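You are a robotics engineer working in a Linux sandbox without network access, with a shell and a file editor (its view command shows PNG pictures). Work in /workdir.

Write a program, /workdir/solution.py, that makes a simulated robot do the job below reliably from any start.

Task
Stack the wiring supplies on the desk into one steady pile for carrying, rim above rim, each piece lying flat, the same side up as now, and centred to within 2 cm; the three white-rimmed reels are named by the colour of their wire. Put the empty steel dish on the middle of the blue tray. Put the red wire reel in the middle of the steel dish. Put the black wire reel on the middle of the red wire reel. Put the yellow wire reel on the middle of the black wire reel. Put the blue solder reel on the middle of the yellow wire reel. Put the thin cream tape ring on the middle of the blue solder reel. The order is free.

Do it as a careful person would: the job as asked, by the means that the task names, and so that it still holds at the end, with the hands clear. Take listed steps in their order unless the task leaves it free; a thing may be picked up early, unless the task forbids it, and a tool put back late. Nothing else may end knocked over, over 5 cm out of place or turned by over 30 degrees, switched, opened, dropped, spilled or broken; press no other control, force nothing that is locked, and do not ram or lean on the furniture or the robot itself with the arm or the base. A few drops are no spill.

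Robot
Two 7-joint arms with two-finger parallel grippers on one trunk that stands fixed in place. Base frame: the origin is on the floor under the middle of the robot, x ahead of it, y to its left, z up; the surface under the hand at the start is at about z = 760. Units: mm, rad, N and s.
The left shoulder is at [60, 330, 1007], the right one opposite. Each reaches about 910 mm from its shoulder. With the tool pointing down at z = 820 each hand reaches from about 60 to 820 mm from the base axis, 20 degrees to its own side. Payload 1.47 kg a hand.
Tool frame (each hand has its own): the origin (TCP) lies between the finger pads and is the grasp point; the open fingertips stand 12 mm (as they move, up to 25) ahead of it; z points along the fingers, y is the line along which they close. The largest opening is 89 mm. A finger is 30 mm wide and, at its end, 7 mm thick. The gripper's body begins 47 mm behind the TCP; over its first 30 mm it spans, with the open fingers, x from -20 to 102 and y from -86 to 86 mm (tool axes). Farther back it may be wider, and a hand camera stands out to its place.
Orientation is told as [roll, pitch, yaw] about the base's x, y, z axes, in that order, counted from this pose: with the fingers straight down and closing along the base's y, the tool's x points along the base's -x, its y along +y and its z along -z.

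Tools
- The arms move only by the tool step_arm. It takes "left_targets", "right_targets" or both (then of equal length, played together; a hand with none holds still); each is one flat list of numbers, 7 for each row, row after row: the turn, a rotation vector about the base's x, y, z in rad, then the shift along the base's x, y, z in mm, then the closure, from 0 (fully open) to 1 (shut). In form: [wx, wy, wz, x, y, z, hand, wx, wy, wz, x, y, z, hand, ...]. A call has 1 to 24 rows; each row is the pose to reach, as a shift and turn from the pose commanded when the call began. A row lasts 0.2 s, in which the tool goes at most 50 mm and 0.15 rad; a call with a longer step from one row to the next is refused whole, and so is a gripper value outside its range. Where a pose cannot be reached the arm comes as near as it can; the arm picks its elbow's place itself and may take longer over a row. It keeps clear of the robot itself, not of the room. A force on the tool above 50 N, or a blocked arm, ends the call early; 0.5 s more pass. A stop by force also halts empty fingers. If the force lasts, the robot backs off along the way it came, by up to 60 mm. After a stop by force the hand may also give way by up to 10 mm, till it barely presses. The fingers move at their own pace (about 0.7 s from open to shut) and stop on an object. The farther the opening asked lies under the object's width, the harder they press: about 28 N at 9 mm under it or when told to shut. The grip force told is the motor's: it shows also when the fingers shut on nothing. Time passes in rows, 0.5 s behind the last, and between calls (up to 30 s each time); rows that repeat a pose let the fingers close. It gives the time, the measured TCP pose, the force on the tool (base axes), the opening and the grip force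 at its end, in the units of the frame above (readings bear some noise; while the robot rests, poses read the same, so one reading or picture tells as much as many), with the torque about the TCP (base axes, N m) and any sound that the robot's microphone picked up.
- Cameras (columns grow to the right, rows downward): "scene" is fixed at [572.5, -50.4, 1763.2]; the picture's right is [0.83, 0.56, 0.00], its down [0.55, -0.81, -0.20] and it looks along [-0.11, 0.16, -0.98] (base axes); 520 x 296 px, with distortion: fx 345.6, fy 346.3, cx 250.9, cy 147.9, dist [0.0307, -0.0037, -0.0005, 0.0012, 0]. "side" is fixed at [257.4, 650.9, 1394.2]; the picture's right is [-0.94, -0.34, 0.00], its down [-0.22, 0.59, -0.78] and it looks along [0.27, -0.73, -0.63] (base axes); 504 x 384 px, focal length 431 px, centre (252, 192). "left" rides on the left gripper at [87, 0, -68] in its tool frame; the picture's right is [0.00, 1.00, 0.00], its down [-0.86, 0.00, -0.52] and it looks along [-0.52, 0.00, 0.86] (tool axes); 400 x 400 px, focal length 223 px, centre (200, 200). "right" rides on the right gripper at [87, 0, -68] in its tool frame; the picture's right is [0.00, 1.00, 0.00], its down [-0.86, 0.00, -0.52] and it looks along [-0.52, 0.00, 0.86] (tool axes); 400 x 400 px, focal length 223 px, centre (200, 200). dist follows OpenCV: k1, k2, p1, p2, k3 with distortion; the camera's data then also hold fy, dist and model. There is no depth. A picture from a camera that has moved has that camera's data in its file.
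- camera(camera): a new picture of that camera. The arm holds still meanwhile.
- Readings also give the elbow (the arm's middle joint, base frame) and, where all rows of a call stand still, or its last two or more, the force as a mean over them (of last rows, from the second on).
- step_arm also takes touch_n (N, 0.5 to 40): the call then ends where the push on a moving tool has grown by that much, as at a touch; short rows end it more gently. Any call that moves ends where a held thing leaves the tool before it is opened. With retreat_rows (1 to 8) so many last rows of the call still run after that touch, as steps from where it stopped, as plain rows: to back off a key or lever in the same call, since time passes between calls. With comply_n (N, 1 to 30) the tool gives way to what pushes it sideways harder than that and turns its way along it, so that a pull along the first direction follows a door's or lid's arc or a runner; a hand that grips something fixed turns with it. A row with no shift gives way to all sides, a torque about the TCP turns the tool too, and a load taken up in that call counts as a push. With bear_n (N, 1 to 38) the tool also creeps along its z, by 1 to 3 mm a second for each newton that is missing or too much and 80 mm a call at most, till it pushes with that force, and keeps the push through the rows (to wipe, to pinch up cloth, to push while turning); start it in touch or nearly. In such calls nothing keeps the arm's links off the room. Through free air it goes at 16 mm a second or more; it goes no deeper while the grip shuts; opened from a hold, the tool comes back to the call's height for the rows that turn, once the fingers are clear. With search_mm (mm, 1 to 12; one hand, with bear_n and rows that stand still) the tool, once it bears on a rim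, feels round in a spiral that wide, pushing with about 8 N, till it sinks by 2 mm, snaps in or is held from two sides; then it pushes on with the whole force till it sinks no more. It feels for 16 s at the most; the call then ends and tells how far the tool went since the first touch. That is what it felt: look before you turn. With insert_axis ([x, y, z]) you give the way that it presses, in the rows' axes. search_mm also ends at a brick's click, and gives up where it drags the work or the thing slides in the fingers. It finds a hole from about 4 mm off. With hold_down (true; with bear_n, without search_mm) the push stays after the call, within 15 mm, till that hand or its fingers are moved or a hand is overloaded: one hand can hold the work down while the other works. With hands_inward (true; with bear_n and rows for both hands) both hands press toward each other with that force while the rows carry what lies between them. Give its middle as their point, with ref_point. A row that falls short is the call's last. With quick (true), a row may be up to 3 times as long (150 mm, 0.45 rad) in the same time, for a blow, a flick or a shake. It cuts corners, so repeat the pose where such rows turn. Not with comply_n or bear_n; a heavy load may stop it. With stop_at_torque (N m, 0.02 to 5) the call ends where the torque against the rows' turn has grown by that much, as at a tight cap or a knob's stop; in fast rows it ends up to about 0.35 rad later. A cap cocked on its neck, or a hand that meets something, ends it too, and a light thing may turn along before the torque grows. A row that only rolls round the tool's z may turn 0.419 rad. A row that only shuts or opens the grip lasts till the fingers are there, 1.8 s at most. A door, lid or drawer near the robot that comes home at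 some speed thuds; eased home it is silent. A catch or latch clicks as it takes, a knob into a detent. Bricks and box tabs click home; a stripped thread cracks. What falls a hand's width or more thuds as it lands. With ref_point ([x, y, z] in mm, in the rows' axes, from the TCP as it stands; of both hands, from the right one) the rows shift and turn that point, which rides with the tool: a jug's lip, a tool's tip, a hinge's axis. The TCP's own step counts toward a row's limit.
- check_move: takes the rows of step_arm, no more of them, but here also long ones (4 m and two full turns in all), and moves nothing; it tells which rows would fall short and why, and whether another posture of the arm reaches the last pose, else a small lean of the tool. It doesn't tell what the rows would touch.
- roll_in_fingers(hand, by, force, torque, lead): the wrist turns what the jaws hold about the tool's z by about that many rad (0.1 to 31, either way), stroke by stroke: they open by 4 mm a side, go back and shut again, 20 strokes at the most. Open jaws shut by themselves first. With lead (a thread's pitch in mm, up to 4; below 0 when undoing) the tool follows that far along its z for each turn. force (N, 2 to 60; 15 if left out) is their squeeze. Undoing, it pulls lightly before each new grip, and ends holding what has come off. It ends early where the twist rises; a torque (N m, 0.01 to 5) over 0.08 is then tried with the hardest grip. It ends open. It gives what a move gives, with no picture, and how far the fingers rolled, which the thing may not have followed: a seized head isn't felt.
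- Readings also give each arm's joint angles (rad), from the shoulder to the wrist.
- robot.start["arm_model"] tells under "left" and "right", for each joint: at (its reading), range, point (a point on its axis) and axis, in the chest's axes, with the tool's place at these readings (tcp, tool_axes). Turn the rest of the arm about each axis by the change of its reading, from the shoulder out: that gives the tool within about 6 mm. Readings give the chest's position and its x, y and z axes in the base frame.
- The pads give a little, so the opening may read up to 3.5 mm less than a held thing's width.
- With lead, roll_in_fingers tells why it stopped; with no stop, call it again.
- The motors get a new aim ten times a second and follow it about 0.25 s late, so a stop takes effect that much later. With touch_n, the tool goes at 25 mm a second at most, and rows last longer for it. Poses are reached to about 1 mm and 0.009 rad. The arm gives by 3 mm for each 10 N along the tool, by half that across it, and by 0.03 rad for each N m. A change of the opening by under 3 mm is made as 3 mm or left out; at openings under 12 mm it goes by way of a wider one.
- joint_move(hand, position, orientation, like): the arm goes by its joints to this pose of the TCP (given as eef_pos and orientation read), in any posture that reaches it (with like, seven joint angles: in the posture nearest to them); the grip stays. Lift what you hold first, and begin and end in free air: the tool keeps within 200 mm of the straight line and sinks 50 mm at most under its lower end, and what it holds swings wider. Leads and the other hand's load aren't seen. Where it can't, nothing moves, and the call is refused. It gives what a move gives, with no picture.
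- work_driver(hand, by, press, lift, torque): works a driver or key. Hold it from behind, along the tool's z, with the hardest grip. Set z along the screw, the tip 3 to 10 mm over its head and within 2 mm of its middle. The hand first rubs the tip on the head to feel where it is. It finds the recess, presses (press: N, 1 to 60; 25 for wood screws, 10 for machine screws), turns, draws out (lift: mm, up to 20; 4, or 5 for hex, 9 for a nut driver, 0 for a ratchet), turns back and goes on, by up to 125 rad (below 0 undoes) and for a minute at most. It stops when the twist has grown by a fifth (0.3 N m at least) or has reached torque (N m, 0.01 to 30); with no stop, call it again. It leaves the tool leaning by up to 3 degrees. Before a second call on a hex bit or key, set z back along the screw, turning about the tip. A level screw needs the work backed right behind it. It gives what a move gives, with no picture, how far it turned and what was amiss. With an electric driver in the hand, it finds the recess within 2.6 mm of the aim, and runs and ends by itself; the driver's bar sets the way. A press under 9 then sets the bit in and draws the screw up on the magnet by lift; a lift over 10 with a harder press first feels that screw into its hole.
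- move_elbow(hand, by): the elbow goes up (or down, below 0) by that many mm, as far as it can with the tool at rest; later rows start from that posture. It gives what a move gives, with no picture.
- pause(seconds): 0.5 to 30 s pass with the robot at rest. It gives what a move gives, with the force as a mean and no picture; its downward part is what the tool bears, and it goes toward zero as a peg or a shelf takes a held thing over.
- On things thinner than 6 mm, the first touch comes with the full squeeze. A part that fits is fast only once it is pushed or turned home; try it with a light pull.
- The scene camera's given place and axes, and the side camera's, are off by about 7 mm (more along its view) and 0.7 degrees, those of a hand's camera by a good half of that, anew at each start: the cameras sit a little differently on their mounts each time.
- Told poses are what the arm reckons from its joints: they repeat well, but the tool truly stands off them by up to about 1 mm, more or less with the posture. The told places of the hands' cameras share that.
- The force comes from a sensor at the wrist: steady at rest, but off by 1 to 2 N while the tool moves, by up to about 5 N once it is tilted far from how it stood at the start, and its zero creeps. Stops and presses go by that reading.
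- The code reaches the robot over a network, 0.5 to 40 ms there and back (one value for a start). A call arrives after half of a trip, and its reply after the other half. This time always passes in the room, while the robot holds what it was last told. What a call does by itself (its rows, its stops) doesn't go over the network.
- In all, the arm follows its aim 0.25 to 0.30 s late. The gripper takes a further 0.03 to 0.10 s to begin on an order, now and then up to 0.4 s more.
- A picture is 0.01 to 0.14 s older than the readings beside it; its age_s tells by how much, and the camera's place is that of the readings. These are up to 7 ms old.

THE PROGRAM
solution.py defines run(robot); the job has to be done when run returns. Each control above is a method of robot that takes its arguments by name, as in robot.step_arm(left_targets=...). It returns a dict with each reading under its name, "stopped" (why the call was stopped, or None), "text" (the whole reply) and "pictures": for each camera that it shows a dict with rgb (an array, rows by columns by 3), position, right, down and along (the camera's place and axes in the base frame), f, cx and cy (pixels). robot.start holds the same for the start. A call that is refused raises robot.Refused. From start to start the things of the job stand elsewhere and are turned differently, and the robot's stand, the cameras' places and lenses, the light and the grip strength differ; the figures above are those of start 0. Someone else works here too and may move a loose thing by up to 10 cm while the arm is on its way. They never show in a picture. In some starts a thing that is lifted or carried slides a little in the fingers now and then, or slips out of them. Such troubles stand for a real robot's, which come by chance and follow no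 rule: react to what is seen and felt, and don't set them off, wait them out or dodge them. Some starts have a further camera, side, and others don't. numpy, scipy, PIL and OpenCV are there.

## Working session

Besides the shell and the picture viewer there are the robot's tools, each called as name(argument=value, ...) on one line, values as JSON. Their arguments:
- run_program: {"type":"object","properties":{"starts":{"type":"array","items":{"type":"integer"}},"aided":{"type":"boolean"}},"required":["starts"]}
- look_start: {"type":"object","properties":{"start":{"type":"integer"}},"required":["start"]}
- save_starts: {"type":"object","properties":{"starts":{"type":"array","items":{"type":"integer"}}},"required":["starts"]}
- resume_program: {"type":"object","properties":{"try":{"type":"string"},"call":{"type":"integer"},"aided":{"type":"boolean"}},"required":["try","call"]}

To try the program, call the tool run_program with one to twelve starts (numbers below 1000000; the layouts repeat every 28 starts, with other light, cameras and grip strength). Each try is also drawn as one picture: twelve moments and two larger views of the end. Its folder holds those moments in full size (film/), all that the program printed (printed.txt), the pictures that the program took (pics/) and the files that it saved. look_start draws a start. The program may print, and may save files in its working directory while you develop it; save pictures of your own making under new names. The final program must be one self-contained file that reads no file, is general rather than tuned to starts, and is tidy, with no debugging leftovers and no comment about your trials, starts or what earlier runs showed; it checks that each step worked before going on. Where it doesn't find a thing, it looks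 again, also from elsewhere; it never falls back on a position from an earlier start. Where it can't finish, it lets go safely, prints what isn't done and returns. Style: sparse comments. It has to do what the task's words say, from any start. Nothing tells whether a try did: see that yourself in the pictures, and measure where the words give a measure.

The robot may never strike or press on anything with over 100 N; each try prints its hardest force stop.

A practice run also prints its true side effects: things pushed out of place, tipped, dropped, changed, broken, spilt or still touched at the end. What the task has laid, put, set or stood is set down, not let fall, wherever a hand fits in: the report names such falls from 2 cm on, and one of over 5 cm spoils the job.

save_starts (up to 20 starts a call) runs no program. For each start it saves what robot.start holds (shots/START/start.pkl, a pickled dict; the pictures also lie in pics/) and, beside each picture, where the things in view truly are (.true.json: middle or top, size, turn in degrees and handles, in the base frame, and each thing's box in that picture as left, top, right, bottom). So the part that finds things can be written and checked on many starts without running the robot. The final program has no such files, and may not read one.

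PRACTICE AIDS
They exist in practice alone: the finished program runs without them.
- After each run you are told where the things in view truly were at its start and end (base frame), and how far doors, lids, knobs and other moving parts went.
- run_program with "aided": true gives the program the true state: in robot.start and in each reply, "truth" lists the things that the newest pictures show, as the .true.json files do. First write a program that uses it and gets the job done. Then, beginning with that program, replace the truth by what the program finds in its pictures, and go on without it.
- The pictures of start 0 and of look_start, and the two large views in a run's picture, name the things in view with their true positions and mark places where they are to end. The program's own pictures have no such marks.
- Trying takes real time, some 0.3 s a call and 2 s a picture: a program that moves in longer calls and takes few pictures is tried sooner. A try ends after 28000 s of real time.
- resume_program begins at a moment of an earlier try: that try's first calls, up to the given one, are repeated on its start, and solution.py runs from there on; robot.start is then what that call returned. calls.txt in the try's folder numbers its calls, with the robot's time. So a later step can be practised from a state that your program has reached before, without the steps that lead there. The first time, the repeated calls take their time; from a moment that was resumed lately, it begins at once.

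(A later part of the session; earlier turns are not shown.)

```bash
cd /workdir; cat dev/p1.py dev/p2.py
```

```text
"""Stack the wiring supplies on the blue tray.

Units are mm and N. A hand's pose is [x, y, z, yaw, lean, roll], with the angles in degrees.
"""
from collections import namedtuple
from contextlib import suppress
from functools import lru_cache
from heapq import heappop, heappush
from itertools import permutations, product

import cv2
import numpy as np
from scipy.optimize import least_squares
from scipy.spatial import cKDTree
from scipy.spatial.transform import Rotation

DESK = 760.0
UP = np.array([0.0, 0.0, 1.0])
TOOL_DOWN = np.diag([-1.0, 1.0, -1.0])
CAMERA = np.array([87.0, 0.0, -68.0])
WIDEST = 88.9
REACH = 638.0
AMPLE = 25.0
TIGHT = 7.0

# seat: height of the surface that bears the next piece; bite: the fingertips' depth below the top
Piece = namedtuple("Piece", "name kind radius height seat bite")
TRAY = Piece("blue tray", "tray", 79.0, 20.0, 4.0, 0.0)
DISH = Piece("steel dish", "dish", 40.5, 32.0, 4.0, 14.0)
RED = Piece("red wire reel", "reel", 32.0, 32.0, 32.0, 9.0)
BLACK = Piece("black wire reel", "reel", 32.0, 32.0, 32.0, 24.0)
YELLOW = Piece("yellow wire reel", "reel", 32.0, 32.0, 32.0, 24.0)
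SOLDER = Piece("blue solder reel", "solder", 27.0, 26.0, 26.0, 20.0)
TAPE = Piece("tape ring", "tape", 16.5, 5.0, 5.0, 4.0)
ORDER = (TRAY, DISH, RED, BLACK, YELLOW, SOLDER, TAPE)
PILED_TOP = {piece: DESK + piece.height + sum(p.seat for p in ORDER[:i]) for i, piece in enumerate(ORDER)}
WIRE = {RED: (0.29, 0.08), BLACK: (0.02, 0.04), YELLOW: (0.08, 0.32)}
TRAY_HALF = np.array([65.0, 45.0])


class Setback(Exception):
    """A step did not work out; the weight tells how much of the patience that takes."""

    def __init__(self, message, weight=1):
        super().__init__(message)
        self.weight = weight


class Slip(Setback):
    def __init__(self, piece, place):
        super().__init__(f"the {piece.name} slipped out of the fingers")
        self.piece, self.place = piece, place


# ---------------------------------------------------------------- geometry

def turn(vector):
    return Rotation.from_rotvec(vector).as_matrix()


def attitude(poses):
    """The tool's axes; a positive lean lowers the hand camera."""
    return Rotation.from_euler("ZYX", poses[..., 3:] * [1, -1, 1], degrees=True).as_matrix() @ TOOL_DOWN


def angles_of(tool, near_yaw):
    angles = Rotation.from_matrix(tool @ TOOL_DOWN).as_euler("ZYX", degrees=True) * [1, -1, 1]
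    angles[..., 0] = near_yaw + (angles[..., 0] - near_yaw + 180) % 360 - 180
    return angles


def shifted(poses, shift):
    poses = np.array(poses, float)
    poses[..., :3] += shift
    return poses


def withdrawn(poses, height):
    """Back along the fingers, by so much in height."""
    axis = attitude(poses)[..., 2]
    return shifted(poses, axis * height / axis[..., 2:])


def wrist(poses):
    return poses[..., :3] - 247 * attitude(poses)[..., 2]


def between(start, goal, pace, turning=7.0):
    count = max(np.linalg.norm(goal[:3] - start[:3]) / pace, np.linalg.norm(goal[3:] - start[3:]) / turning)
    return np.linspace(start, goal, int(count) + 2)


def at(point, z):
    return np.array([point[0], point[1], z], float)


def gap(a, b):
    return np.linalg.norm(np.asarray(a)[..., :2] - np.asarray(b)[..., :2], axis=-1)


def circle(radius, count=48):
    angles = np.arange(count) * 2 * np.pi / count
    return radius * np.stack([np.cos(angles), np.sin(angles), 0 * angles], 1)


def outline(piece, count=72):
    """Points of a piece's top edge about its middle, and their outward normals."""
    if piece.kind != "tray":
        return circle(piece.radius, count), circle(1.0, count)
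    points, normals = [], []
    for axis, sign in ((0, 1), (1, 1), (0, -1), (1, -1)):
        span = TRAY_HALF[1 - axis] - 9
        for along in np.linspace(-span, span, count // 4):
            normals.append(sign * np.eye(3)[axis])
            points.append(normals[-1] * TRAY_HALF[axis] + along * np.eye(3)[1 - axis])
    return np.array(points), np.array(normals)


def tip_reach(opening):
    """How far the fingertips stand ahead of the TCP; they swing on 55 mm links."""
    return np.sqrt(55.0 ** 2 - (opening / 2 - 8.9) ** 2) - 30.0


def hand_boxes(opening):
    """The gripper as boxes [x0, x1, y0, y1, z0, z1] in tool axes; the camera sees the first seven."""
    half, tip = opening / 2, tip_reach(opening)
    side = [[-15.5, 15.5, half, half + 8, tip - 12, tip],
            [-16, 16, half, half + 13, tip - 50, tip - 10],
            [-16, 16, 0.8 * half + 2, 50 + 0.8 * half, tip - 95, tip - 45]]
    mirrored = [[x0, x1, -y1, -y0, z0, z1] for x0, x1, y0, y1, z0, z1 in side]
    body = [[-24, 24, -52, 52, -75, -46], [-31, 31, -52, 52, -110, -75], [-37, 37, -49, 49, -150, -110],
            [-58, -30, -18, 18, -116, -80], [76, 108, -18, 18, -97, -63], [30, 80, -8, 8, -125, -88]]
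    return np.array(side + mirrored + body, float)


def box_points(box, pitch):
    grid = np.meshgrid(*[np.linspace(lo, hi, int((hi - lo) / pitch) + 2) for lo, hi in box.reshape(3, 2)])
    points = np.stack(grid, -1).reshape(-1, 3)
    return points[((points == box[0::2]) | (points == box[1::2])).any(1)]


def hand_points(opening, pitch=16):
    flange = [circle(38, 14) + z * UP for z in range(-160, -290, -20)]
    return np.vstack([box_points(box, 8 if box[5] > 10 else pitch) for box in hand_boxes(opening)] + flange)


def fingertips(pose, opening):
    return pose[:3] + np.vstack([box_points(box, 5) for box in hand_boxes(opening)[[0, 3]]]) @ attitude(pose).T


class Sighting:
    """A piece's pose: the middle of its top edge, and its axes."""

    def __init__(self, piece, top, axes=np.eye(3)):
        self.piece, self.top, self.axes = piece, np.array(top, float), axes
        self.quality = self.shown = 0.0

    def world(self, points):
        return self.top + points @ self.axes.T

    def surface(self):
        rim = outline(self.piece, 64 if self.piece is TRAY else 32)[0]
        wall = [rim - depth * UP for depth in np.linspace(0, self.piece.height, 4)]
        lid = [rim[::2] * share for share in (0.35, 0.7) if self.piece is not TRAY]
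        return self.world(np.vstack(wall + lid))

    def in_hand(self, pose):
        tool = attitude(pose)
        return Sighting(self.piece, (self.top - pose[:3]) @ tool, tool.T @ self.axes)

    def in_room(self, pose):
        tool = attitude(pose)
        return Sighting(self.piece, pose[:3] + tool @ self.top, tool @ self.axes)

    @property
    def foot(self):
        return self.top - self.piece.height * self.axes[:, 2]

    @property
    def seat(self):
        return self.foot + self.piece.seat * self.axes[:, 2]

    @property
    def tilt(self):
        return float(np.degrees(np.arccos(min(1.0, self.axes[2, 2]))))


# ---------------------------------------------------------------- finding the pieces

class View:
    """One picture of a hand camera, with what the hand hides masked out."""

    def __init__(self, picture, pose, opening, mount=None):
        self.rgb = picture["rgb"].astype(np.float32)
        self.told = np.array(picture["position"]), np.array([picture[k] for k in ("right", "down", "along")])
        self.focal = np.array([picture["f"], picture.get("fy", picture["f"])])
        self.centre = np.array([picture["cx"], picture["cy"]]) - 0.5
        self.matrix = np.block([[np.diag(self.focal), self.centre[:, None]], [UP]])
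        if picture.get("dist") is not None:
            self.rgb = cv2.undistort(self.rgb, self.matrix, np.array(picture["dist"], float))
        self.pose, self.opening = pose, opening
        red, green, blue = cv2.split(cv2.GaussianBlur(self.rgb, (0, 0), 0.6))
        self.pale, self.blue = np.sqrt(red + 4) / 16, (green - red) / (green + red + 30)
        self.blue -= np.median(self.blue)
        self.cues = {TRAY: np.minimum(self.blue, 0.15), SOLDER: np.sqrt(blue + 4) / 10 - self.pale}
        self.calibrate(mount)

    def mounted(self, mount):
        position, axes = self.told
        return position + mount[:3] @ axes, turn(mount[3:]) @ axes

    def calibrate(self, mount):
        self.position, self.axes = self.mounted(np.zeros(6) if mount is None else mount)
        self.open = np.ones(self.rgb.shape[:2], np.float32)
        for box in hand_boxes(self.opening)[:7]:
            self.hide(self.pose[:3] + box_points(box, 200) @ attitude(self.pose).T, 14 if mount is None else 2)

    def hide(self, points, border=2):
        if ((points - self.position) @ self.axes[2]).min() > 5:
            hull = cv2.convexHull(np.round(self.project(points)).astype(np.int32))
            cv2.fillConvexPoly(self.open, hull, 0)
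            cv2.polylines(self.open, [hull], True, 0, 2 * border)

    def project(self, points, placed=None):
        position, axes = placed or (self.position, self.axes)
        local = (points - position) @ axes.T
        return local[..., :2] / np.maximum(local[..., 2:], 1e-3) * self.focal + self.centre

    def sampler(self, points):
        pixels = self.project(points).astype(np.float32).reshape(-1, points.shape[-2], 2).clip(-9, 9999)
        return lambda image: cv2.remap(image, pixels, None, cv2.INTER_LINEAR).reshape(points.shape[:-1] + image.shape[2:])

    def visible(self, points):
        return self.sampler(points)(self.open) > 0.99

    def values(self, image, points):
        """The picture's values at those of the points that show."""
        sample = self.sampler(points)
        return sample(image)[sample(self.open) > 0.99]

    def pixel_size(self, point):
        return float(np.linalg.norm(point - self.position) / self.focal[0])

    def cue(self, piece):
        return self.cues.get(piece, self.pale)


def level_grid(middle, z, half, pitch):
    steps = np.arange(-half, half + pitch, pitch)
    return np.stack(np.broadcast_arrays(middle[0] + steps[None, :], middle[1] + steps[:, None], z), -1)


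def edge_offsets(view, seen, span, least_pixels):
    """Search across a piece's outline for its edge.

    A row for each point of the outline: whether it shows, whether it has an edge, the edge's offset,
    the size of a pixel, and how far a shift or turn of the piece would move the outline there.
    """
    piece = seen.piece
    points, normals = outline(piece)
    size = view.pixel_size(seen.top)
    span, step = max(span, least_pixels * size), np.full(len(points), max(size, 0.8))
    offsets = np.arange(-span, span + 1e-6, 0.25 * size)
    toward = (view.position - seen.world(points)) @ seen.axes
    facing = toward[:, 2] > 0.15 * np.linalg.norm(toward, axis=1)
    slope = (toward * normals).sum(1) / np.maximum(toward[:, 2], 1)

    def across(shift):
        reach = offsets + shift[:, None]
        return view.sampler(seen.world(points[:, None] + reach[..., None] * normals[:, None]))(view.cue(piece))

    if piece is TRAY:
        points = points + np.maximum(0, piece.height * slope - 3)[:, None] * normals
    if piece is TAPE:
        points, band = points - 1.5 * normals - 2.5 * UP, 1.5 + 2.5 * np.abs(slope)
        inner, step = np.maximum(band - step, 0), band + step
        response = np.minimum(across(inner) - across(step), across(-inner) - across(-step))
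    elif piece is DISH:
        points, step = points - 0.6 * normals, 0.8 + step
        response = across(0 * step) - 0.7 * across(step) - 0.3 * across(-step)
    else:
        response = across(-step) - across(step)
    margin = step[:, None] * normals
    shown = facing & view.visible(seen.world(points + 1.3 * margin)) & view.visible(seen.world(points - margin))
    best = (response * (1 - 0.4 * (offsets / span) ** 2)).argmax(1)
    strong = response[np.arange(len(best)), best] > (0.02 if piece is DISH else 0.035)
    outward = normals - slope[:, None] * UP
    return np.c_[shown, shown & strong, offsets[best], np.full(len(best), size), outward, np.cross(points, outward) / 30]


def refine(views, seen, free=False, span=4.0):
    """Fit the outline to the pictures: in its plane or, if free, also in height and tilt."""
    piece = seen.piece
    unknowns = [0, 1, 5] if piece is TRAY else [0, 1, 2, 3, 4] if free else [0, 1]
    for reach in ((span, 3), (span, 3), (span / 2, 2), (1.5, 1.5)):
        table = np.vstack([edge_offsets(view, seen, *reach) for view in views])
        shown, edges = table[:, 0], table[table[:, 1] > 0]
        if len(edges) < 10:
            return Sighting(piece, seen.top, seen.axes)
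        offsets, sizes, design = edges[:, 2], edges[:, 3], edges[:, 4:][:, unknowns]
        weights, step = np.ones(len(edges)), np.zeros(6)
        for _ in range(6):
            normal = design.T * weights
            step[unknowns] = np.linalg.solve(normal @ design + 0.02 * np.eye(len(unknowns)), normal @ offsets)
            errors = offsets - design @ step[unknowns]
            weights = 1 / (1 + (errors / (0.6 * sizes + 0.2)) ** 2)
        seen = Sighting(piece, seen.world(step[:3]), seen.axes @ turn(step[3:] / 30))
    seen.shown = shown.mean()
    seen.quality = (np.abs(errors) < 0.8 * sizes + 0.5).sum() / max(shown.sum(), 24)
    return seen


def looks_right(view, seen):
    """Check the colours of the top face against the kind of piece."""
    def level(image, radii, share=50):
        values = view.values(image, seen.world(np.vstack([circle(radius, 24) for radius in radii])))
        return np.percentile(values, share) if len(values) > 3 else np.nan

    piece = seen.piece
    if piece is TRAY:
        return np.percentile(np.r_[view.values(view.blue, seen.world(0.9 * outline(TRAY)[0])), 0], 30) > 0.1
    if piece is SOLDER:
        blue = view.rgb[..., 2]
        return level(view.blue, (21, 24), 30) > 0.1 and level(blue, (4,), 25) < 0.8 * level(blue, (22,))
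    if piece is DISH:
        return level(view.blue, (15,)) < 0.1
    if piece is TAPE:
        return level(view.blue, (15,)) < 0.1 and level(view.pale, (5, 9)) < level(view.pale, (15,)) - 0.05
    face = level(view.pale, (14, 26), 15)
    even = face > max(0.45, 0.75 * level(view.pale, (14, 26)))
    return even and level(view.blue, (14, 26)) < 0.1 and level(view.pale, (4, 6), 20) < 0.9 * face


def candidates(view, piece, z, around, within, least_score):
    """Rough places where the picture has edges like those of the piece, lying level with its top at height z."""
    pitch = {TRAY: 4.0, DISH: 1.5, TAPE: 1.5}.get(piece, 2.0)
    grid = level_grid(around, z, within + piece.radius + 8, pitch)
    sample = view.sampler(grid)
    flat = cv2.GaussianBlur(sample(view.cue(piece)), (0, 0), 0.8)
    shown = cv2.erode((sample(view.open) > 0.99).astype(np.uint8), np.ones((3, 3), np.uint8))
    slope = np.stack([cv2.Sobel(flat, cv2.CV_32F, 1, 0), cv2.Sobel(flat, cv2.CV_32F, 0, 1)]) / 8
    slope *= shown / np.maximum(np.hypot(*slope), 0.012)

    points, normals = outline(piece, 96)
    if piece in (DISH, TAPE):
        inner = 4 if piece is TAPE else 3
        points, normals = np.vstack([points + normals, points - inner * normals]), np.vstack([1.3 * normals, -0.7 * normals])
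    half = int(piece.radius / pitch) + 3
    spins = [turn(angle * UP) for angle in np.radians(np.arange(0, 180, 6 if piece is TRAY else 180))]
    scores = np.zeros((len(spins),) + flat.shape, np.float32)
    for (i, spin), axis in product(enumerate(spins), (0, 1)):
        cells = np.round(points @ spin.T / pitch).astype(int) + half
        kernel = np.zeros((2 * half + 1, 2 * half + 1), np.float32)
        np.add.at(kernel, (cells[:, 1], cells[:, 0]), -(normals @ spin.T)[:, axis] / len(points))
        scores[i] += cv2.filter2D(slope[axis], -1, kernel, borderType=cv2.BORDER_CONSTANT)
    score, spin = scores.max(0), scores.argmax(0)

    for _ in range(6):
        row, column = np.unravel_index(score.argmax(), score.shape)
        if score[row, column] < least_score:
            break
        cv2.circle(score, (int(column), int(row)), int(0.5 * piece.radius / pitch), 0, -1)
        yield Sighting(piece, grid[row, column], spins[spin[row, column]])


def convincing(views, fits, around, within, least_quality, least_shown):
    found = []
    for seen in sorted(fits, key=lambda seen: -seen.quality * seen.shown):
        if seen.quality > least_quality and seen.shown > least_shown and gap(seen.top, around) < within:
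            if all(gap(seen.top, other.top) > seen.piece.radius for other in found):
                found += [seen] if all(looks_right(view, seen) for view in views) else []
    return found


def detect(view, piece, z, around=None, within=380.0, least_shown=0.55):
    """The level pieces of this kind whose top edge is at height z, the best first."""
    if around is None:
        around = view.position + view.axes[2] * 200
    fits = [refine([view], rough, span=8 if piece is TRAY else 3.5)
            for rough in candidates(view, piece, z, around, within, least_shown / 2)]
    return convincing([view], fits, around, within, 0.65, least_shown)


def confirm(view, expected, within):
    """The pieces of this kind near an expected one; right at its place, a poorer fit will do."""
    there = convincing([view], [refine([view], expected)], expected.top, 8, 0.5, 0.35)
    return there + ([] if expected.tilt else detect(view, expected.piece, expected.top[2], expected.top, within, 0.45))


def detect_anyhow(views, piece, around, within):
    """The pieces of this kind, level or leaning on something, on which several views agree."""
    fits = []
    for view, lift in product(views, (4, 22)):
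        for rough in candidates(view, piece, DESK + piece.height + lift, around, within, 0.15):
            for spin in np.vstack([np.zeros(3), circle(0.45, 6)]):
                fit = refine(views, refine(views, Sighting(piece, rough.top, turn(spin)), True, 9), True)
                if fit.tilt < 7 and abs(fit.foot[2] - DESK) < 5:
                    fit = refine(views, Sighting(piece, at(fit.top, DESK + piece.height)))
                fits += [fit] if fit.foot[2] > DESK - 1 and fit.tilt < 55 else []
    return convincing(views, fits, around, within, 0.75, 0.65)


def wire_colour(views, seen):
    """How red and how yellow the wire between a reel's flanges is; None if it doesn't show."""
    colours = []
    for view in views:
        toward = (view.position - seen.top) @ seen.axes
        if np.hypot(*toward[:2]) > 0.52 * toward[2]:
            angles = np.arctan2(toward[1], toward[0]) + np.linspace(-0.6, 0.6, 9)
            wall = np.array([[26 * np.cos(a), 26 * np.sin(a), -depth] for a in angles for depth in (22, 24, 26, 27)])
            wire, face = [view.values(view.rgb, seen.world(points)) for points in (wall, circle(20, 24))]
            if len(wire) > 26 and len(face) > 5:
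                colour = -np.diff(np.median(wire, 0) / np.median(face, 0))
                colours.append(colour / max(1.0, np.linalg.norm(colour) / 0.35))
    return np.median(colours, 0) if colours else None


def colour_misfit(piece, colour):
    return 0.15 if colour is None else np.linalg.norm(colour - WIRE[piece])


def grouped_sightings(views, piece):
    """The (view, sighting) pairs of a kind of piece on the desk, by place, the best supported place first."""
    pairs = [(view, seen) for view in views for seen in detect(view, piece, DESK + piece.height)]
    groups = []
    for pair in sorted(pairs, key=lambda pair: pair[0].pixel_size(pair[1].top)):
        group = next((group for group in groups if gap(group[0][1].top, pair[1].top) < 16), None)
        if group:
            group.append(pair)
        else:
            groups.append([pair])
    return sorted(groups, key=lambda group: -sum((seen.quality * seen.shown) ** 4 for _, seen in group))


def merged(piece, group):
    weights = [(seen.quality * seen.shown / view.pixel_size(seen.top)) ** 4 for view, seen in group]
    top = np.average([seen.top for _, seen in group], 0, weights)
    return Sighting(piece, top, group[int(np.argmax(weights))][1].axes)


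def identify(views, wanted):
    """Where each of the wanted pieces lies on the desk, as far as the views show it."""
    found = {}
    reels = [piece for piece in wanted if piece in WIRE]
    groups = grouped_sightings(views, RED)[:len(reels)] if reels else []
    colours = [wire_colour([view for view, _ in group], merged(RED, group)) for group in groups]
    names = min(permutations(reels, len(groups)), key=lambda names: sum(map(colour_misfit, names, colours)))
    for piece, group in zip(names, groups):
        found[piece] = merged(piece, group)
    for piece in (piece for piece in (SOLDER, TRAY, DISH, TAPE) if piece in wanted):
        for seen in (merged(piece, group) for group in grouped_sightings(views, piece)):
            if all(gap(seen.top, other.top) > 40 for other in found.values()):
                found[piece] = seen
                break
    return found


def solve_mounts(views_by_hand):
    """Correct each hand camera's mount so that all views agree on where the reels are."""
    hand_of = {view: i for i, views in enumerate(views_by_hand) for view in views}
    groups = [group for piece, count in ((RED, 3), (SOLDER, 1), (DISH, 1)) for group in grouped_sightings(hand_of, piece)[:count]]
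    marks = [(view, i, seen.top[2], view.project(seen.top))
             for i, group in enumerate(groups) for view, seen in group if seen.shown * seen.quality > 0.75]
    spread = np.tile([3.0, 3.0, 6.0, 0.006, 0.006, 0.006], len(views_by_hand))

    def errors(x):
        mounts, places = (x[:len(spread)] * spread).reshape(-1, 6), x[len(spread):].reshape(-1, 2)
        misses = [view.project(at(places[i], z), view.mounted(mounts[hand_of[view]])) - pixel for view, i, z, pixel in marks]
        misses = np.ravel(misses) / 0.5
        return np.r_[misses / (1 + (misses / 2) ** 2) ** 0.25, x[:len(spread)]]

    guess = np.r_[0 * spread, np.ravel([group[0][1].top[:2] for group in groups])]
    return (least_squares(errors, guess).x[:len(spread)] * spread).reshape(-1, 6)
```

```bash
cd /workdir; cat dev/p3.py dev/p4.py
```

```text
# ---------------------------------------------------------------- finding what is in the way

def depth_points(view, neighbours):
    """Plane-sweep stereo: the points off the desk on which a picture and its neighbours agree."""
    def grey(other):
        return cv2.GaussianBlur(np.sqrt(other.rgb.mean(2) + 4), (0, 0), 0.7)

    def mean(image):
        return cv2.blur(image, (7, 7))

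    def agreement(plane):
        first, second = np.zeros_like(own), np.zeros_like(own)
        for other, picture in zip(neighbours, pictures):
            warp = other.matrix @ other.axes @ (view.axes.T + np.outer(view.position - other.position, plane)) @ unproject
            seen = cv2.warpPerspective(picture, warp, own.shape[::-1], flags=cv2.INTER_LINEAR | cv2.WARP_INVERSE_MAP)
            seen_mean = mean(seen)
            match = 2 * (mean(own * seen) - own_mean * seen_mean) / (own_spread + mean(seen * seen) - seen_mean ** 2)
            match -= 0.15 * np.abs(own_mean - seen_mean)
            first, second = np.maximum(first, match), np.maximum(second, np.minimum(first, match))
        return (first + second) / 2

    own, pictures = grey(view), [grey(other) * other.open for other in neighbours]
    own_mean, unproject = mean(own), np.linalg.inv(view.matrix)
    own_spread = mean(own * own) - own_mean ** 2 + 0.004
    nearness = np.linspace(1 / 560, 1 / 130, 100)
    on_desk = np.maximum(*[agreement(view.axes[:, 2] / (z - view.position[2])) for z in (DESK, DESK + 5)])
    best, layer = np.maximum(0.7, on_desk + 0.12), np.zeros(own.shape, np.int16)
    for i, near in enumerate(nearness):
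        match = agreement(near * UP)
        layer[match > best] = i
        best = np.maximum(best, match)
    layer[cv2.erode(view.open, np.ones((7, 7))) < 1] = 0
    cv2.filterSpeckles(layer, 0, 30, 1)
    rows, columns = np.nonzero(layer)
    rays = np.stack([columns, rows, np.ones(len(rows))], 1) @ unproject.T @ view.axes
    return view.position + rays / nearness[layer[rows, columns], None]


def thinned(points, pitch=5.0):
    return np.unique(np.round(points / pitch), axis=0) * pitch


def apart_from(points, pieces, margin):
    for seen in pieces:
        points = points[(gap(points, seen.top) > seen.piece.radius + margin) | (points[:, 2] > seen.top[2] + 2 * margin)]
    return points


def standing_things(sweeps, pieces):
    """Points of whatever rises from the desk or hangs over it, from rows of neighbouring views."""
    clouds = []
    for views in sweeps:
        for i in range(1, len(views) - 1):
            points = depth_points(views[i], views[max(0, i - 2):i] + views[i + 1:i + 3])
            clouds.append(thinned(points[(points[:, 2] > DESK + 13) & (points[:, 2] < DESK + 260)], 2.5))
    points = np.vstack(clouds)
    votes = sum(cKDTree(cloud).query(points, distance_upper_bound=5)[0] < 5 for cloud in clouds)
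    points = apart_from(points[votes >= 2], pieces, 14)
    near = cKDTree(points).query_ball_point(points, 7.0)
    points = thinned(np.array([points[indices].mean(0) for indices in near]), 2.0)
    # Unseen space counts as filled: under low things, and behind high ones.
    low, high = points[points[:, 2] < DESK + 120], points[points[:, 2] >= DESK + 120]
    below = np.vstack([low - depth * UP for depth in range(8, 120, 8)])
    behind = np.vstack([high + high * [1, 1, 0] / gap(high, [0, 0])[:, None] * depth for depth in range(12, 60, 12)])
    return np.vstack([points, thinned(below[below[:, 2] > DESK], 3.0), thinned(behind, 8.0)])


def lying_things(views, pieces, standing):
    """Points of pale flat things on the desk, such as sachets and leads."""
    grid = level_grid([600, 0], DESK + 2, 420, 3.0)
    bright, total = np.zeros(grid.shape[:2]), np.zeros(grid.shape[:2])
    for view in views:
        clear = view.open.copy()
        for pixel in thinned(view.project(standing[standing[:, 2] < DESK + 120]).clip(-9, 999), 4).astype(int).tolist():
            cv2.circle(clear, pixel, 7, 0, -1)
        sample = view.sampler(grid)
        pale, shown = sample(view.pale), (sample(clear) > 0.99) & (gap(grid, view.position) < 330)
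        if shown.any():
            bright += shown & (pale > np.median(pale[shown]) + 0.22)
            total += shown
    return apart_from(grid[bright > 0.6 * total], pieces, 5)


class Obstacles:
    def __init__(self, *clouds):
        self.tree = cKDTree(np.vstack([np.full((1, 3), 1e4), *clouds]))

    def distance(self, points, limit=AMPLE):
        return np.minimum(self.tree.query(points, distance_upper_bound=limit)[0], limit)

    def clearance(self, shape, poses, limit=AMPLE):
        """The room round a shape in tool axes, at each pose; the desk counts for all but the fingers."""
        points = poses[:, None, :3] + shape @ attitude(poses).transpose(0, 2, 1)
        over_desk = points[:, shape[:, 2] < -45, 2].min(1) - DESK
        return np.minimum(self.distance(points, limit).min(1), over_desk)


class Floor:
    """The desk seen from above."""

    def __init__(self, standing, lying):
        self.standing = Obstacles(thinned(standing[standing[:, 2] < DESK + 120] * [1, 1, 0], 3.0))
        self.lying = Obstacles(lying * [1, 1, 0])

    def hazard(self, piece, places):
        """From 0, where a piece has bare desk under it, to 1 over a thing that would tip it if it fell."""
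        limit = piece.radius + 12
        standing, lying = [(limit - things.distance(places * [1, 1, 0], limit)) / 12 for things in (self.standing, self.lying)]
        return np.maximum(standing.clip(0, 1), 0.3 * lying.clip(0, 1))


# ---------------------------------------------------------------- the arms

class Hand:
    def __init__(self, robot, name):
        self.robot, self.name = robot, name
        self.side = 1 if name == "left" else -1
        self.shoulder = np.array([60.0, 330.0 * self.side, 1007.0])
        self.pose, self.asked, self.mount, self.load = np.zeros(6), WIDEST, None, None
        self.failed_poses, self.cramped = [], True
        # The yaw is counted beyond half a turn, in step with the last joint.
        self.pose[3] = self.side * (np.degrees(robot.start[name + "_joint angles"][-1]) + 180)
        self.note(robot.start)

    def note(self, reply):
        tool = Rotation.from_euler("xyz", reply[self.name + "_orientation"]).as_matrix() @ TOOL_DOWN
        self.pose = np.r_[reply[self.name + "_eef_pos"], angles_of(tool, self.pose[3])]
        self.opening = reply[self.name + "_width"]

    def look(self):
        view = View(self.robot.camera(camera=self.name)["pictures"][self.name], self.pose, self.opening, self.mount)
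        if self.load:
            self.measure_load(view)
        return view

    def measure_load(self, view):
        """See how the piece sits in the fingers now, and mask it out of the view."""
        piece, expected = self.load.piece, self.load.in_room(self.pose)
        up = expected.axes[:, 2]
        across = np.cross(attitude(self.pose)[:, 1], up)
        fits = [refine([view], Sighting(piece, expected.top + aside * across - down * up, expected.axes), span=5)
                for aside, down in product((0, -7, 7), np.arange(0, piece.bite - 1, 3))]
        best = max(fits, key=lambda fit: fit.quality - 0.016 * np.linalg.norm(fit.top - expected.top))
        if best.quality > 0.7 and abs(best.in_hand(self.pose).top[1]) < 4:
            best = best.in_hand(self.pose)
            self.load.top[1] = best.top[1]
            if np.linalg.norm(best.top - self.load.top) > 3.5:
                self.load = best
        view.hide(self.load.in_room(self.pose).surface())

    def holds(self, piece):
        return abs(self.opening - 2 * piece.radius + 1) < 4

    def play(self, poses, **guard):
        origin, closure = self.pose, 1 - self.asked / WIDEST
        for first in range(0, len(poses), 24):
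            part = poses[first:first + 24]
            turns = Rotation.from_matrix(attitude(part) @ attitude(origin).T).as_rotvec()
            rows = np.hstack([turns, part[:, :3] - origin[:3], np.full((len(part), 1), closure)])
            reply = self.robot.step_arm(**{self.name + "_targets": rows.ravel().tolist()}, **guard)
            self.note(reply)
            if self.load and reply["stopped"]:
                self.note(self.robot.pause(seconds=0.5))
            if self.load and not self.holds(self.load.piece):
                piece, self.load = self.load.piece, None
                raise Slip(piece, self.pose[:3])
            if reply["stopped"]:
                return reply["stopped"]
            origin = part[-1]
        return None

    def move(self, *poses, paces=(12.0,)):
        legs = zip((self.pose,) + poses, poses, paces * len(poses))
        stopped = self.play(np.vstack([np.vstack([between(a, b, pace)[1:], b]) for a, b, pace in legs] + [poses[-1]]))
        if stopped or np.linalg.norm(self.pose - poses[-1]) > 6:
            self.failed_poses.append(poses[-1])
            self.cramped = not stopped
            raise Setback(f"the {self.name} hand didn't arrive ({stopped or 'out of reach'})")

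    def feel(self, *poses, force=3.0, pace=2.0):
        """Move slowly through the poses; tells whether a touch came first."""
        legs = [between(a, b, pace)[1:] for a, b in zip((self.pose,) + poses, poses)]
        return bool(self.play(np.vstack(legs), touch_n=force))

    def rise(self, by):
        self.move(shifted(self.pose, by * UP), paces=(8.0,))

    def set_opening(self, opening):
        opening = min(opening, WIDEST)
        if opening != self.asked:
            self.asked = opening
            self.play(np.tile(self.pose, (3, 1)))

    def raise_elbow(self):
        with suppress(self.robot.Refused):
            self.note(self.robot.move_elbow(hand=self.name, by=150))
        self.cramped = False

    def let_go(self):
        self.rise(0.7)
        piece, self.load = self.load.piece, None
        self.set_opening(2 * piece.radius + 14)
        self.rise(piece.bite + 25)

    def put_straight_down(self):
        self.feel(np.r_[at(self.pose, DESK), self.pose[3:]], pace=5.0)
        self.let_go()

    def stretch(self, poses):
        """The distance that upper arm and forearm have to span."""
        axis, arm = attitude(poses)[..., 2], wrist(poses) - self.shoulder
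        along = (arm * axis).sum(-1)
        return np.hypot(along, np.sqrt((arm ** 2).sum(-1) - along ** 2) - 76)

    def awkwardness(self, poses):
        """A cost in mm of clearance; infinite beyond the arm's reach or the last joint's range."""
        arm = poses[:, :3] - self.shoulder
        winding = self.side * (poses[:, 3] - np.degrees(np.arctan2(arm[:, 1], arm[:, 0])))
        stretch = self.stretch(poses)
        cost = 0.2 * np.hypot(poses[:, 4], poses[:, 5]) + 0.015 * np.abs(winding - 50) + 0.1 * np.maximum(30 - winding, 0)
        cost += 0.2 * np.maximum(stretch - 625, 0) + 0.01 * gap(poses, self.shoulder)
        for pose in self.failed_poses:
            cost[np.linalg.norm((poses - pose) * [0.3, 0.3, 0.1, 1, 1, 1], axis=1) < 18] += 30
        return np.where((stretch < REACH) & (winding > 15) & (winding < 320), cost, np.inf)

    def attitudes(self, leans=(0,), rolls=(0,), pitch=10):
        return np.array([(0, 0, 0, self.side * yaw, lean, roll)
                         for yaw, lean, roll in product(range(-90, 370, pitch), leans, rolls)], float)

    def shape(self):
        points = hand_points(self.opening)
        return np.vstack([points, self.load.surface()]) if self.load else points

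    def route(self, goal, obstacles, floor):
        """Two waypoints for a way to the goal that keeps clear, and a load low and over bare desk; or None."""
        start, shape = self.pose, self.shape()
        ends = np.array([start, goal])
        room_at_ends = obstacles.clearance(shape, ends)

        @lru_cache(None)
        def lack(a, b, coarseness=1):
            poses = between(np.array(a), np.array(b), 9.0 * coarseness, 4.0 * coarseness)
            if self.stretch(poses).max() > REACH + 6:
                return np.inf
            wanted = (room_at_ends - 2 + 0.06 * np.linalg.norm(poses[:, None, :3] - ends[:, :3], axis=2)).min(1)
            return max(0.0, (np.minimum(wanted, AMPLE - 3) - obstacles.clearance(shape, poses)).max())

        if self.load:
            lowest = self.load.in_room(start).surface()[:, 2].min()
            level = start[2] + max(0.0, DESK + (25 if self.load.piece is TAPE else 38) - lowest)
        else:
            level = max(start[2], goal[2], DESK + 70)
        detours = np.vstack([np.zeros(3), circle(45, 8), circle(100, 8), circle(180, 8)])
        ways = []
        for out, back in product(detours, detours):
            way = np.array([start, shifted(start, out), shifted(goal, back), goal])
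            detour = np.linalg.norm([out, back])
            if self.load:
                track = np.linspace(way[:-1, :3], way[1:, :3], 24)
                detour += 8 * floor.hazard(self.load.piece, track).mean(0) @ gap(way[:-1], way[1:])
            for rise in (0, 25, 55, 100, 160):
                way[1:3, 2] = level + rise
                length = np.linalg.norm(np.diff(way[:, :3], axis=0), axis=1).sum()
                ways.append((length + detour + rise * (3 if self.load else 1), way.copy()))
        least, best = max(4.0, min(room_at_ends.min(), AMPLE - 3) - 4), None
        for _, way in sorted(ways, key=lambda option: option[0]):
            a, b, c, d = map(tuple, way)
            if all(lack(*leg, coarseness) < least - 1 for coarseness in (5, 1) for leg in ((a, b), (c, d), (b, c))):
                least, best = max(lack(*leg, 1) for leg in ((a, b), (c, d), (b, c))), way[1:3]
            if least <= 1 or lack.cache_info().misses > 1500:
                break
        return best


Choice = namedtuple("Choice", "hand pose room")


def choose(options, opening, hard, soft=None, shifts=((0, 0, 0),)):
    """Of each hand's poses, the one with the most room; soft obstacles only count close to the fingertips."""
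    shape = hand_points(opening)
    ranked = [(cost, hand, pose) for hand, poses in options for cost, pose in zip(hand.awkwardness(poses), poses)]
    best, top_score = Choice(None, None, 0.0), -np.inf
    for cost, hand, pose in sorted(ranked, key=lambda option: option[0]):
        if AMPLE + 12 - cost <= top_score or cost == np.inf:
            break
        sweep = shifted(np.tile(pose, (len(shifts), 1)), shifts)
        if hand.stretch(sweep).max() > REACH + 3:
            continue
        room = hard.clearance(shape, sweep).min()
        score = room - cost - (50 if room < TIGHT else 0)
        score += 1.5 * soft.distance(fingertips(pose, opening), 8).min() if soft else 12
        if score > top_score:
            best, top_score = Choice(hand, pose, room), score
    return best


def grasp_poses(seen, poses):
    """Put the fingertips round a piece, at these attitudes to it; of leaning fingers, their low corners."""
    piece, inset = seen.piece, np.sign(poses[:, 4]) * np.minimum(7.5 + 0.22 * np.abs(poses[:, 4]), 14)
    tips = np.stack(np.broadcast_arrays(inset, 0, tip_reach(2 * piece.radius)), 1)
    corner = (15.5 - np.abs(inset)) * np.abs(np.sin(np.radians(poses[:, 4])))
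    places = np.outer(corner - piece.bite, UP) - np.einsum("nij,nj->ni", attitude(poses), tips)
    poses = np.c_[seen.world(places), angles_of(seen.axes @ attitude(poses), poses[:, 3])]
    return poses[[fingertips(pose, 2 * piece.radius)[:, 2].min() > DESK for pose in poses]] if seen.tilt else poses


def corner_heading(poses):
    """The level direction in which the lowest corner of the fingers points."""
    tool = attitude(poses)
    heading = np.einsum("...ij,...j->...i", tool[..., :2, :2], -np.sign(tool[..., 2, :2]))
    return heading / np.linalg.norm(heading, axis=-1, keepdims=True)


def hook_poses(place, poses):
    """Put a corner of the shut fingers into a ring."""
    tool = attitude(poses)
    downhill = -np.sign(tool[:, 2, :2])
    inner, corner = [np.einsum("nij,nj->ni", tool, np.c_[downhill * half, np.full(len(poses), tip_reach(0))])
                     for half in ([11.5, 3.5], [15.5, 7.0])]
    return np.c_[place[:2] - inner[:, :2], DESK + 1 - corner[:, 2], poses[:, 3:]]


def look_poses(point, height, poses, aside):
    """Put the camera so high over a point, which it sees that far aside (a tangent) from its middle column."""
    tool = attitude(poses)
    ray = tool @ [-0.25, aside, 1]
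    return np.c_[point + ray * height / ray[:, 2:] - tool @ CAMERA, poses[:, 3:]]


def setting_pose(load, spot, pose):
    """The pose near this attitude that puts the held piece level with its foot on the spot."""
    axis = load.in_room(pose).axes[:, 2]
    levelling = turn(np.cross(axis, UP) * np.arccos(min(1.0, axis[2])) / max(np.hypot(*axis[:2]), 1e-9))
    angles = angles_of(levelling @ attitude(pose), pose[3])
    pose = np.r_[0, 0, 0, pose[3], angles[1] if abs(angles[1] - pose[4]) > 3 else pose[4], pose[5]]
    return shifted(pose, spot - load.in_room(pose).foot)
```

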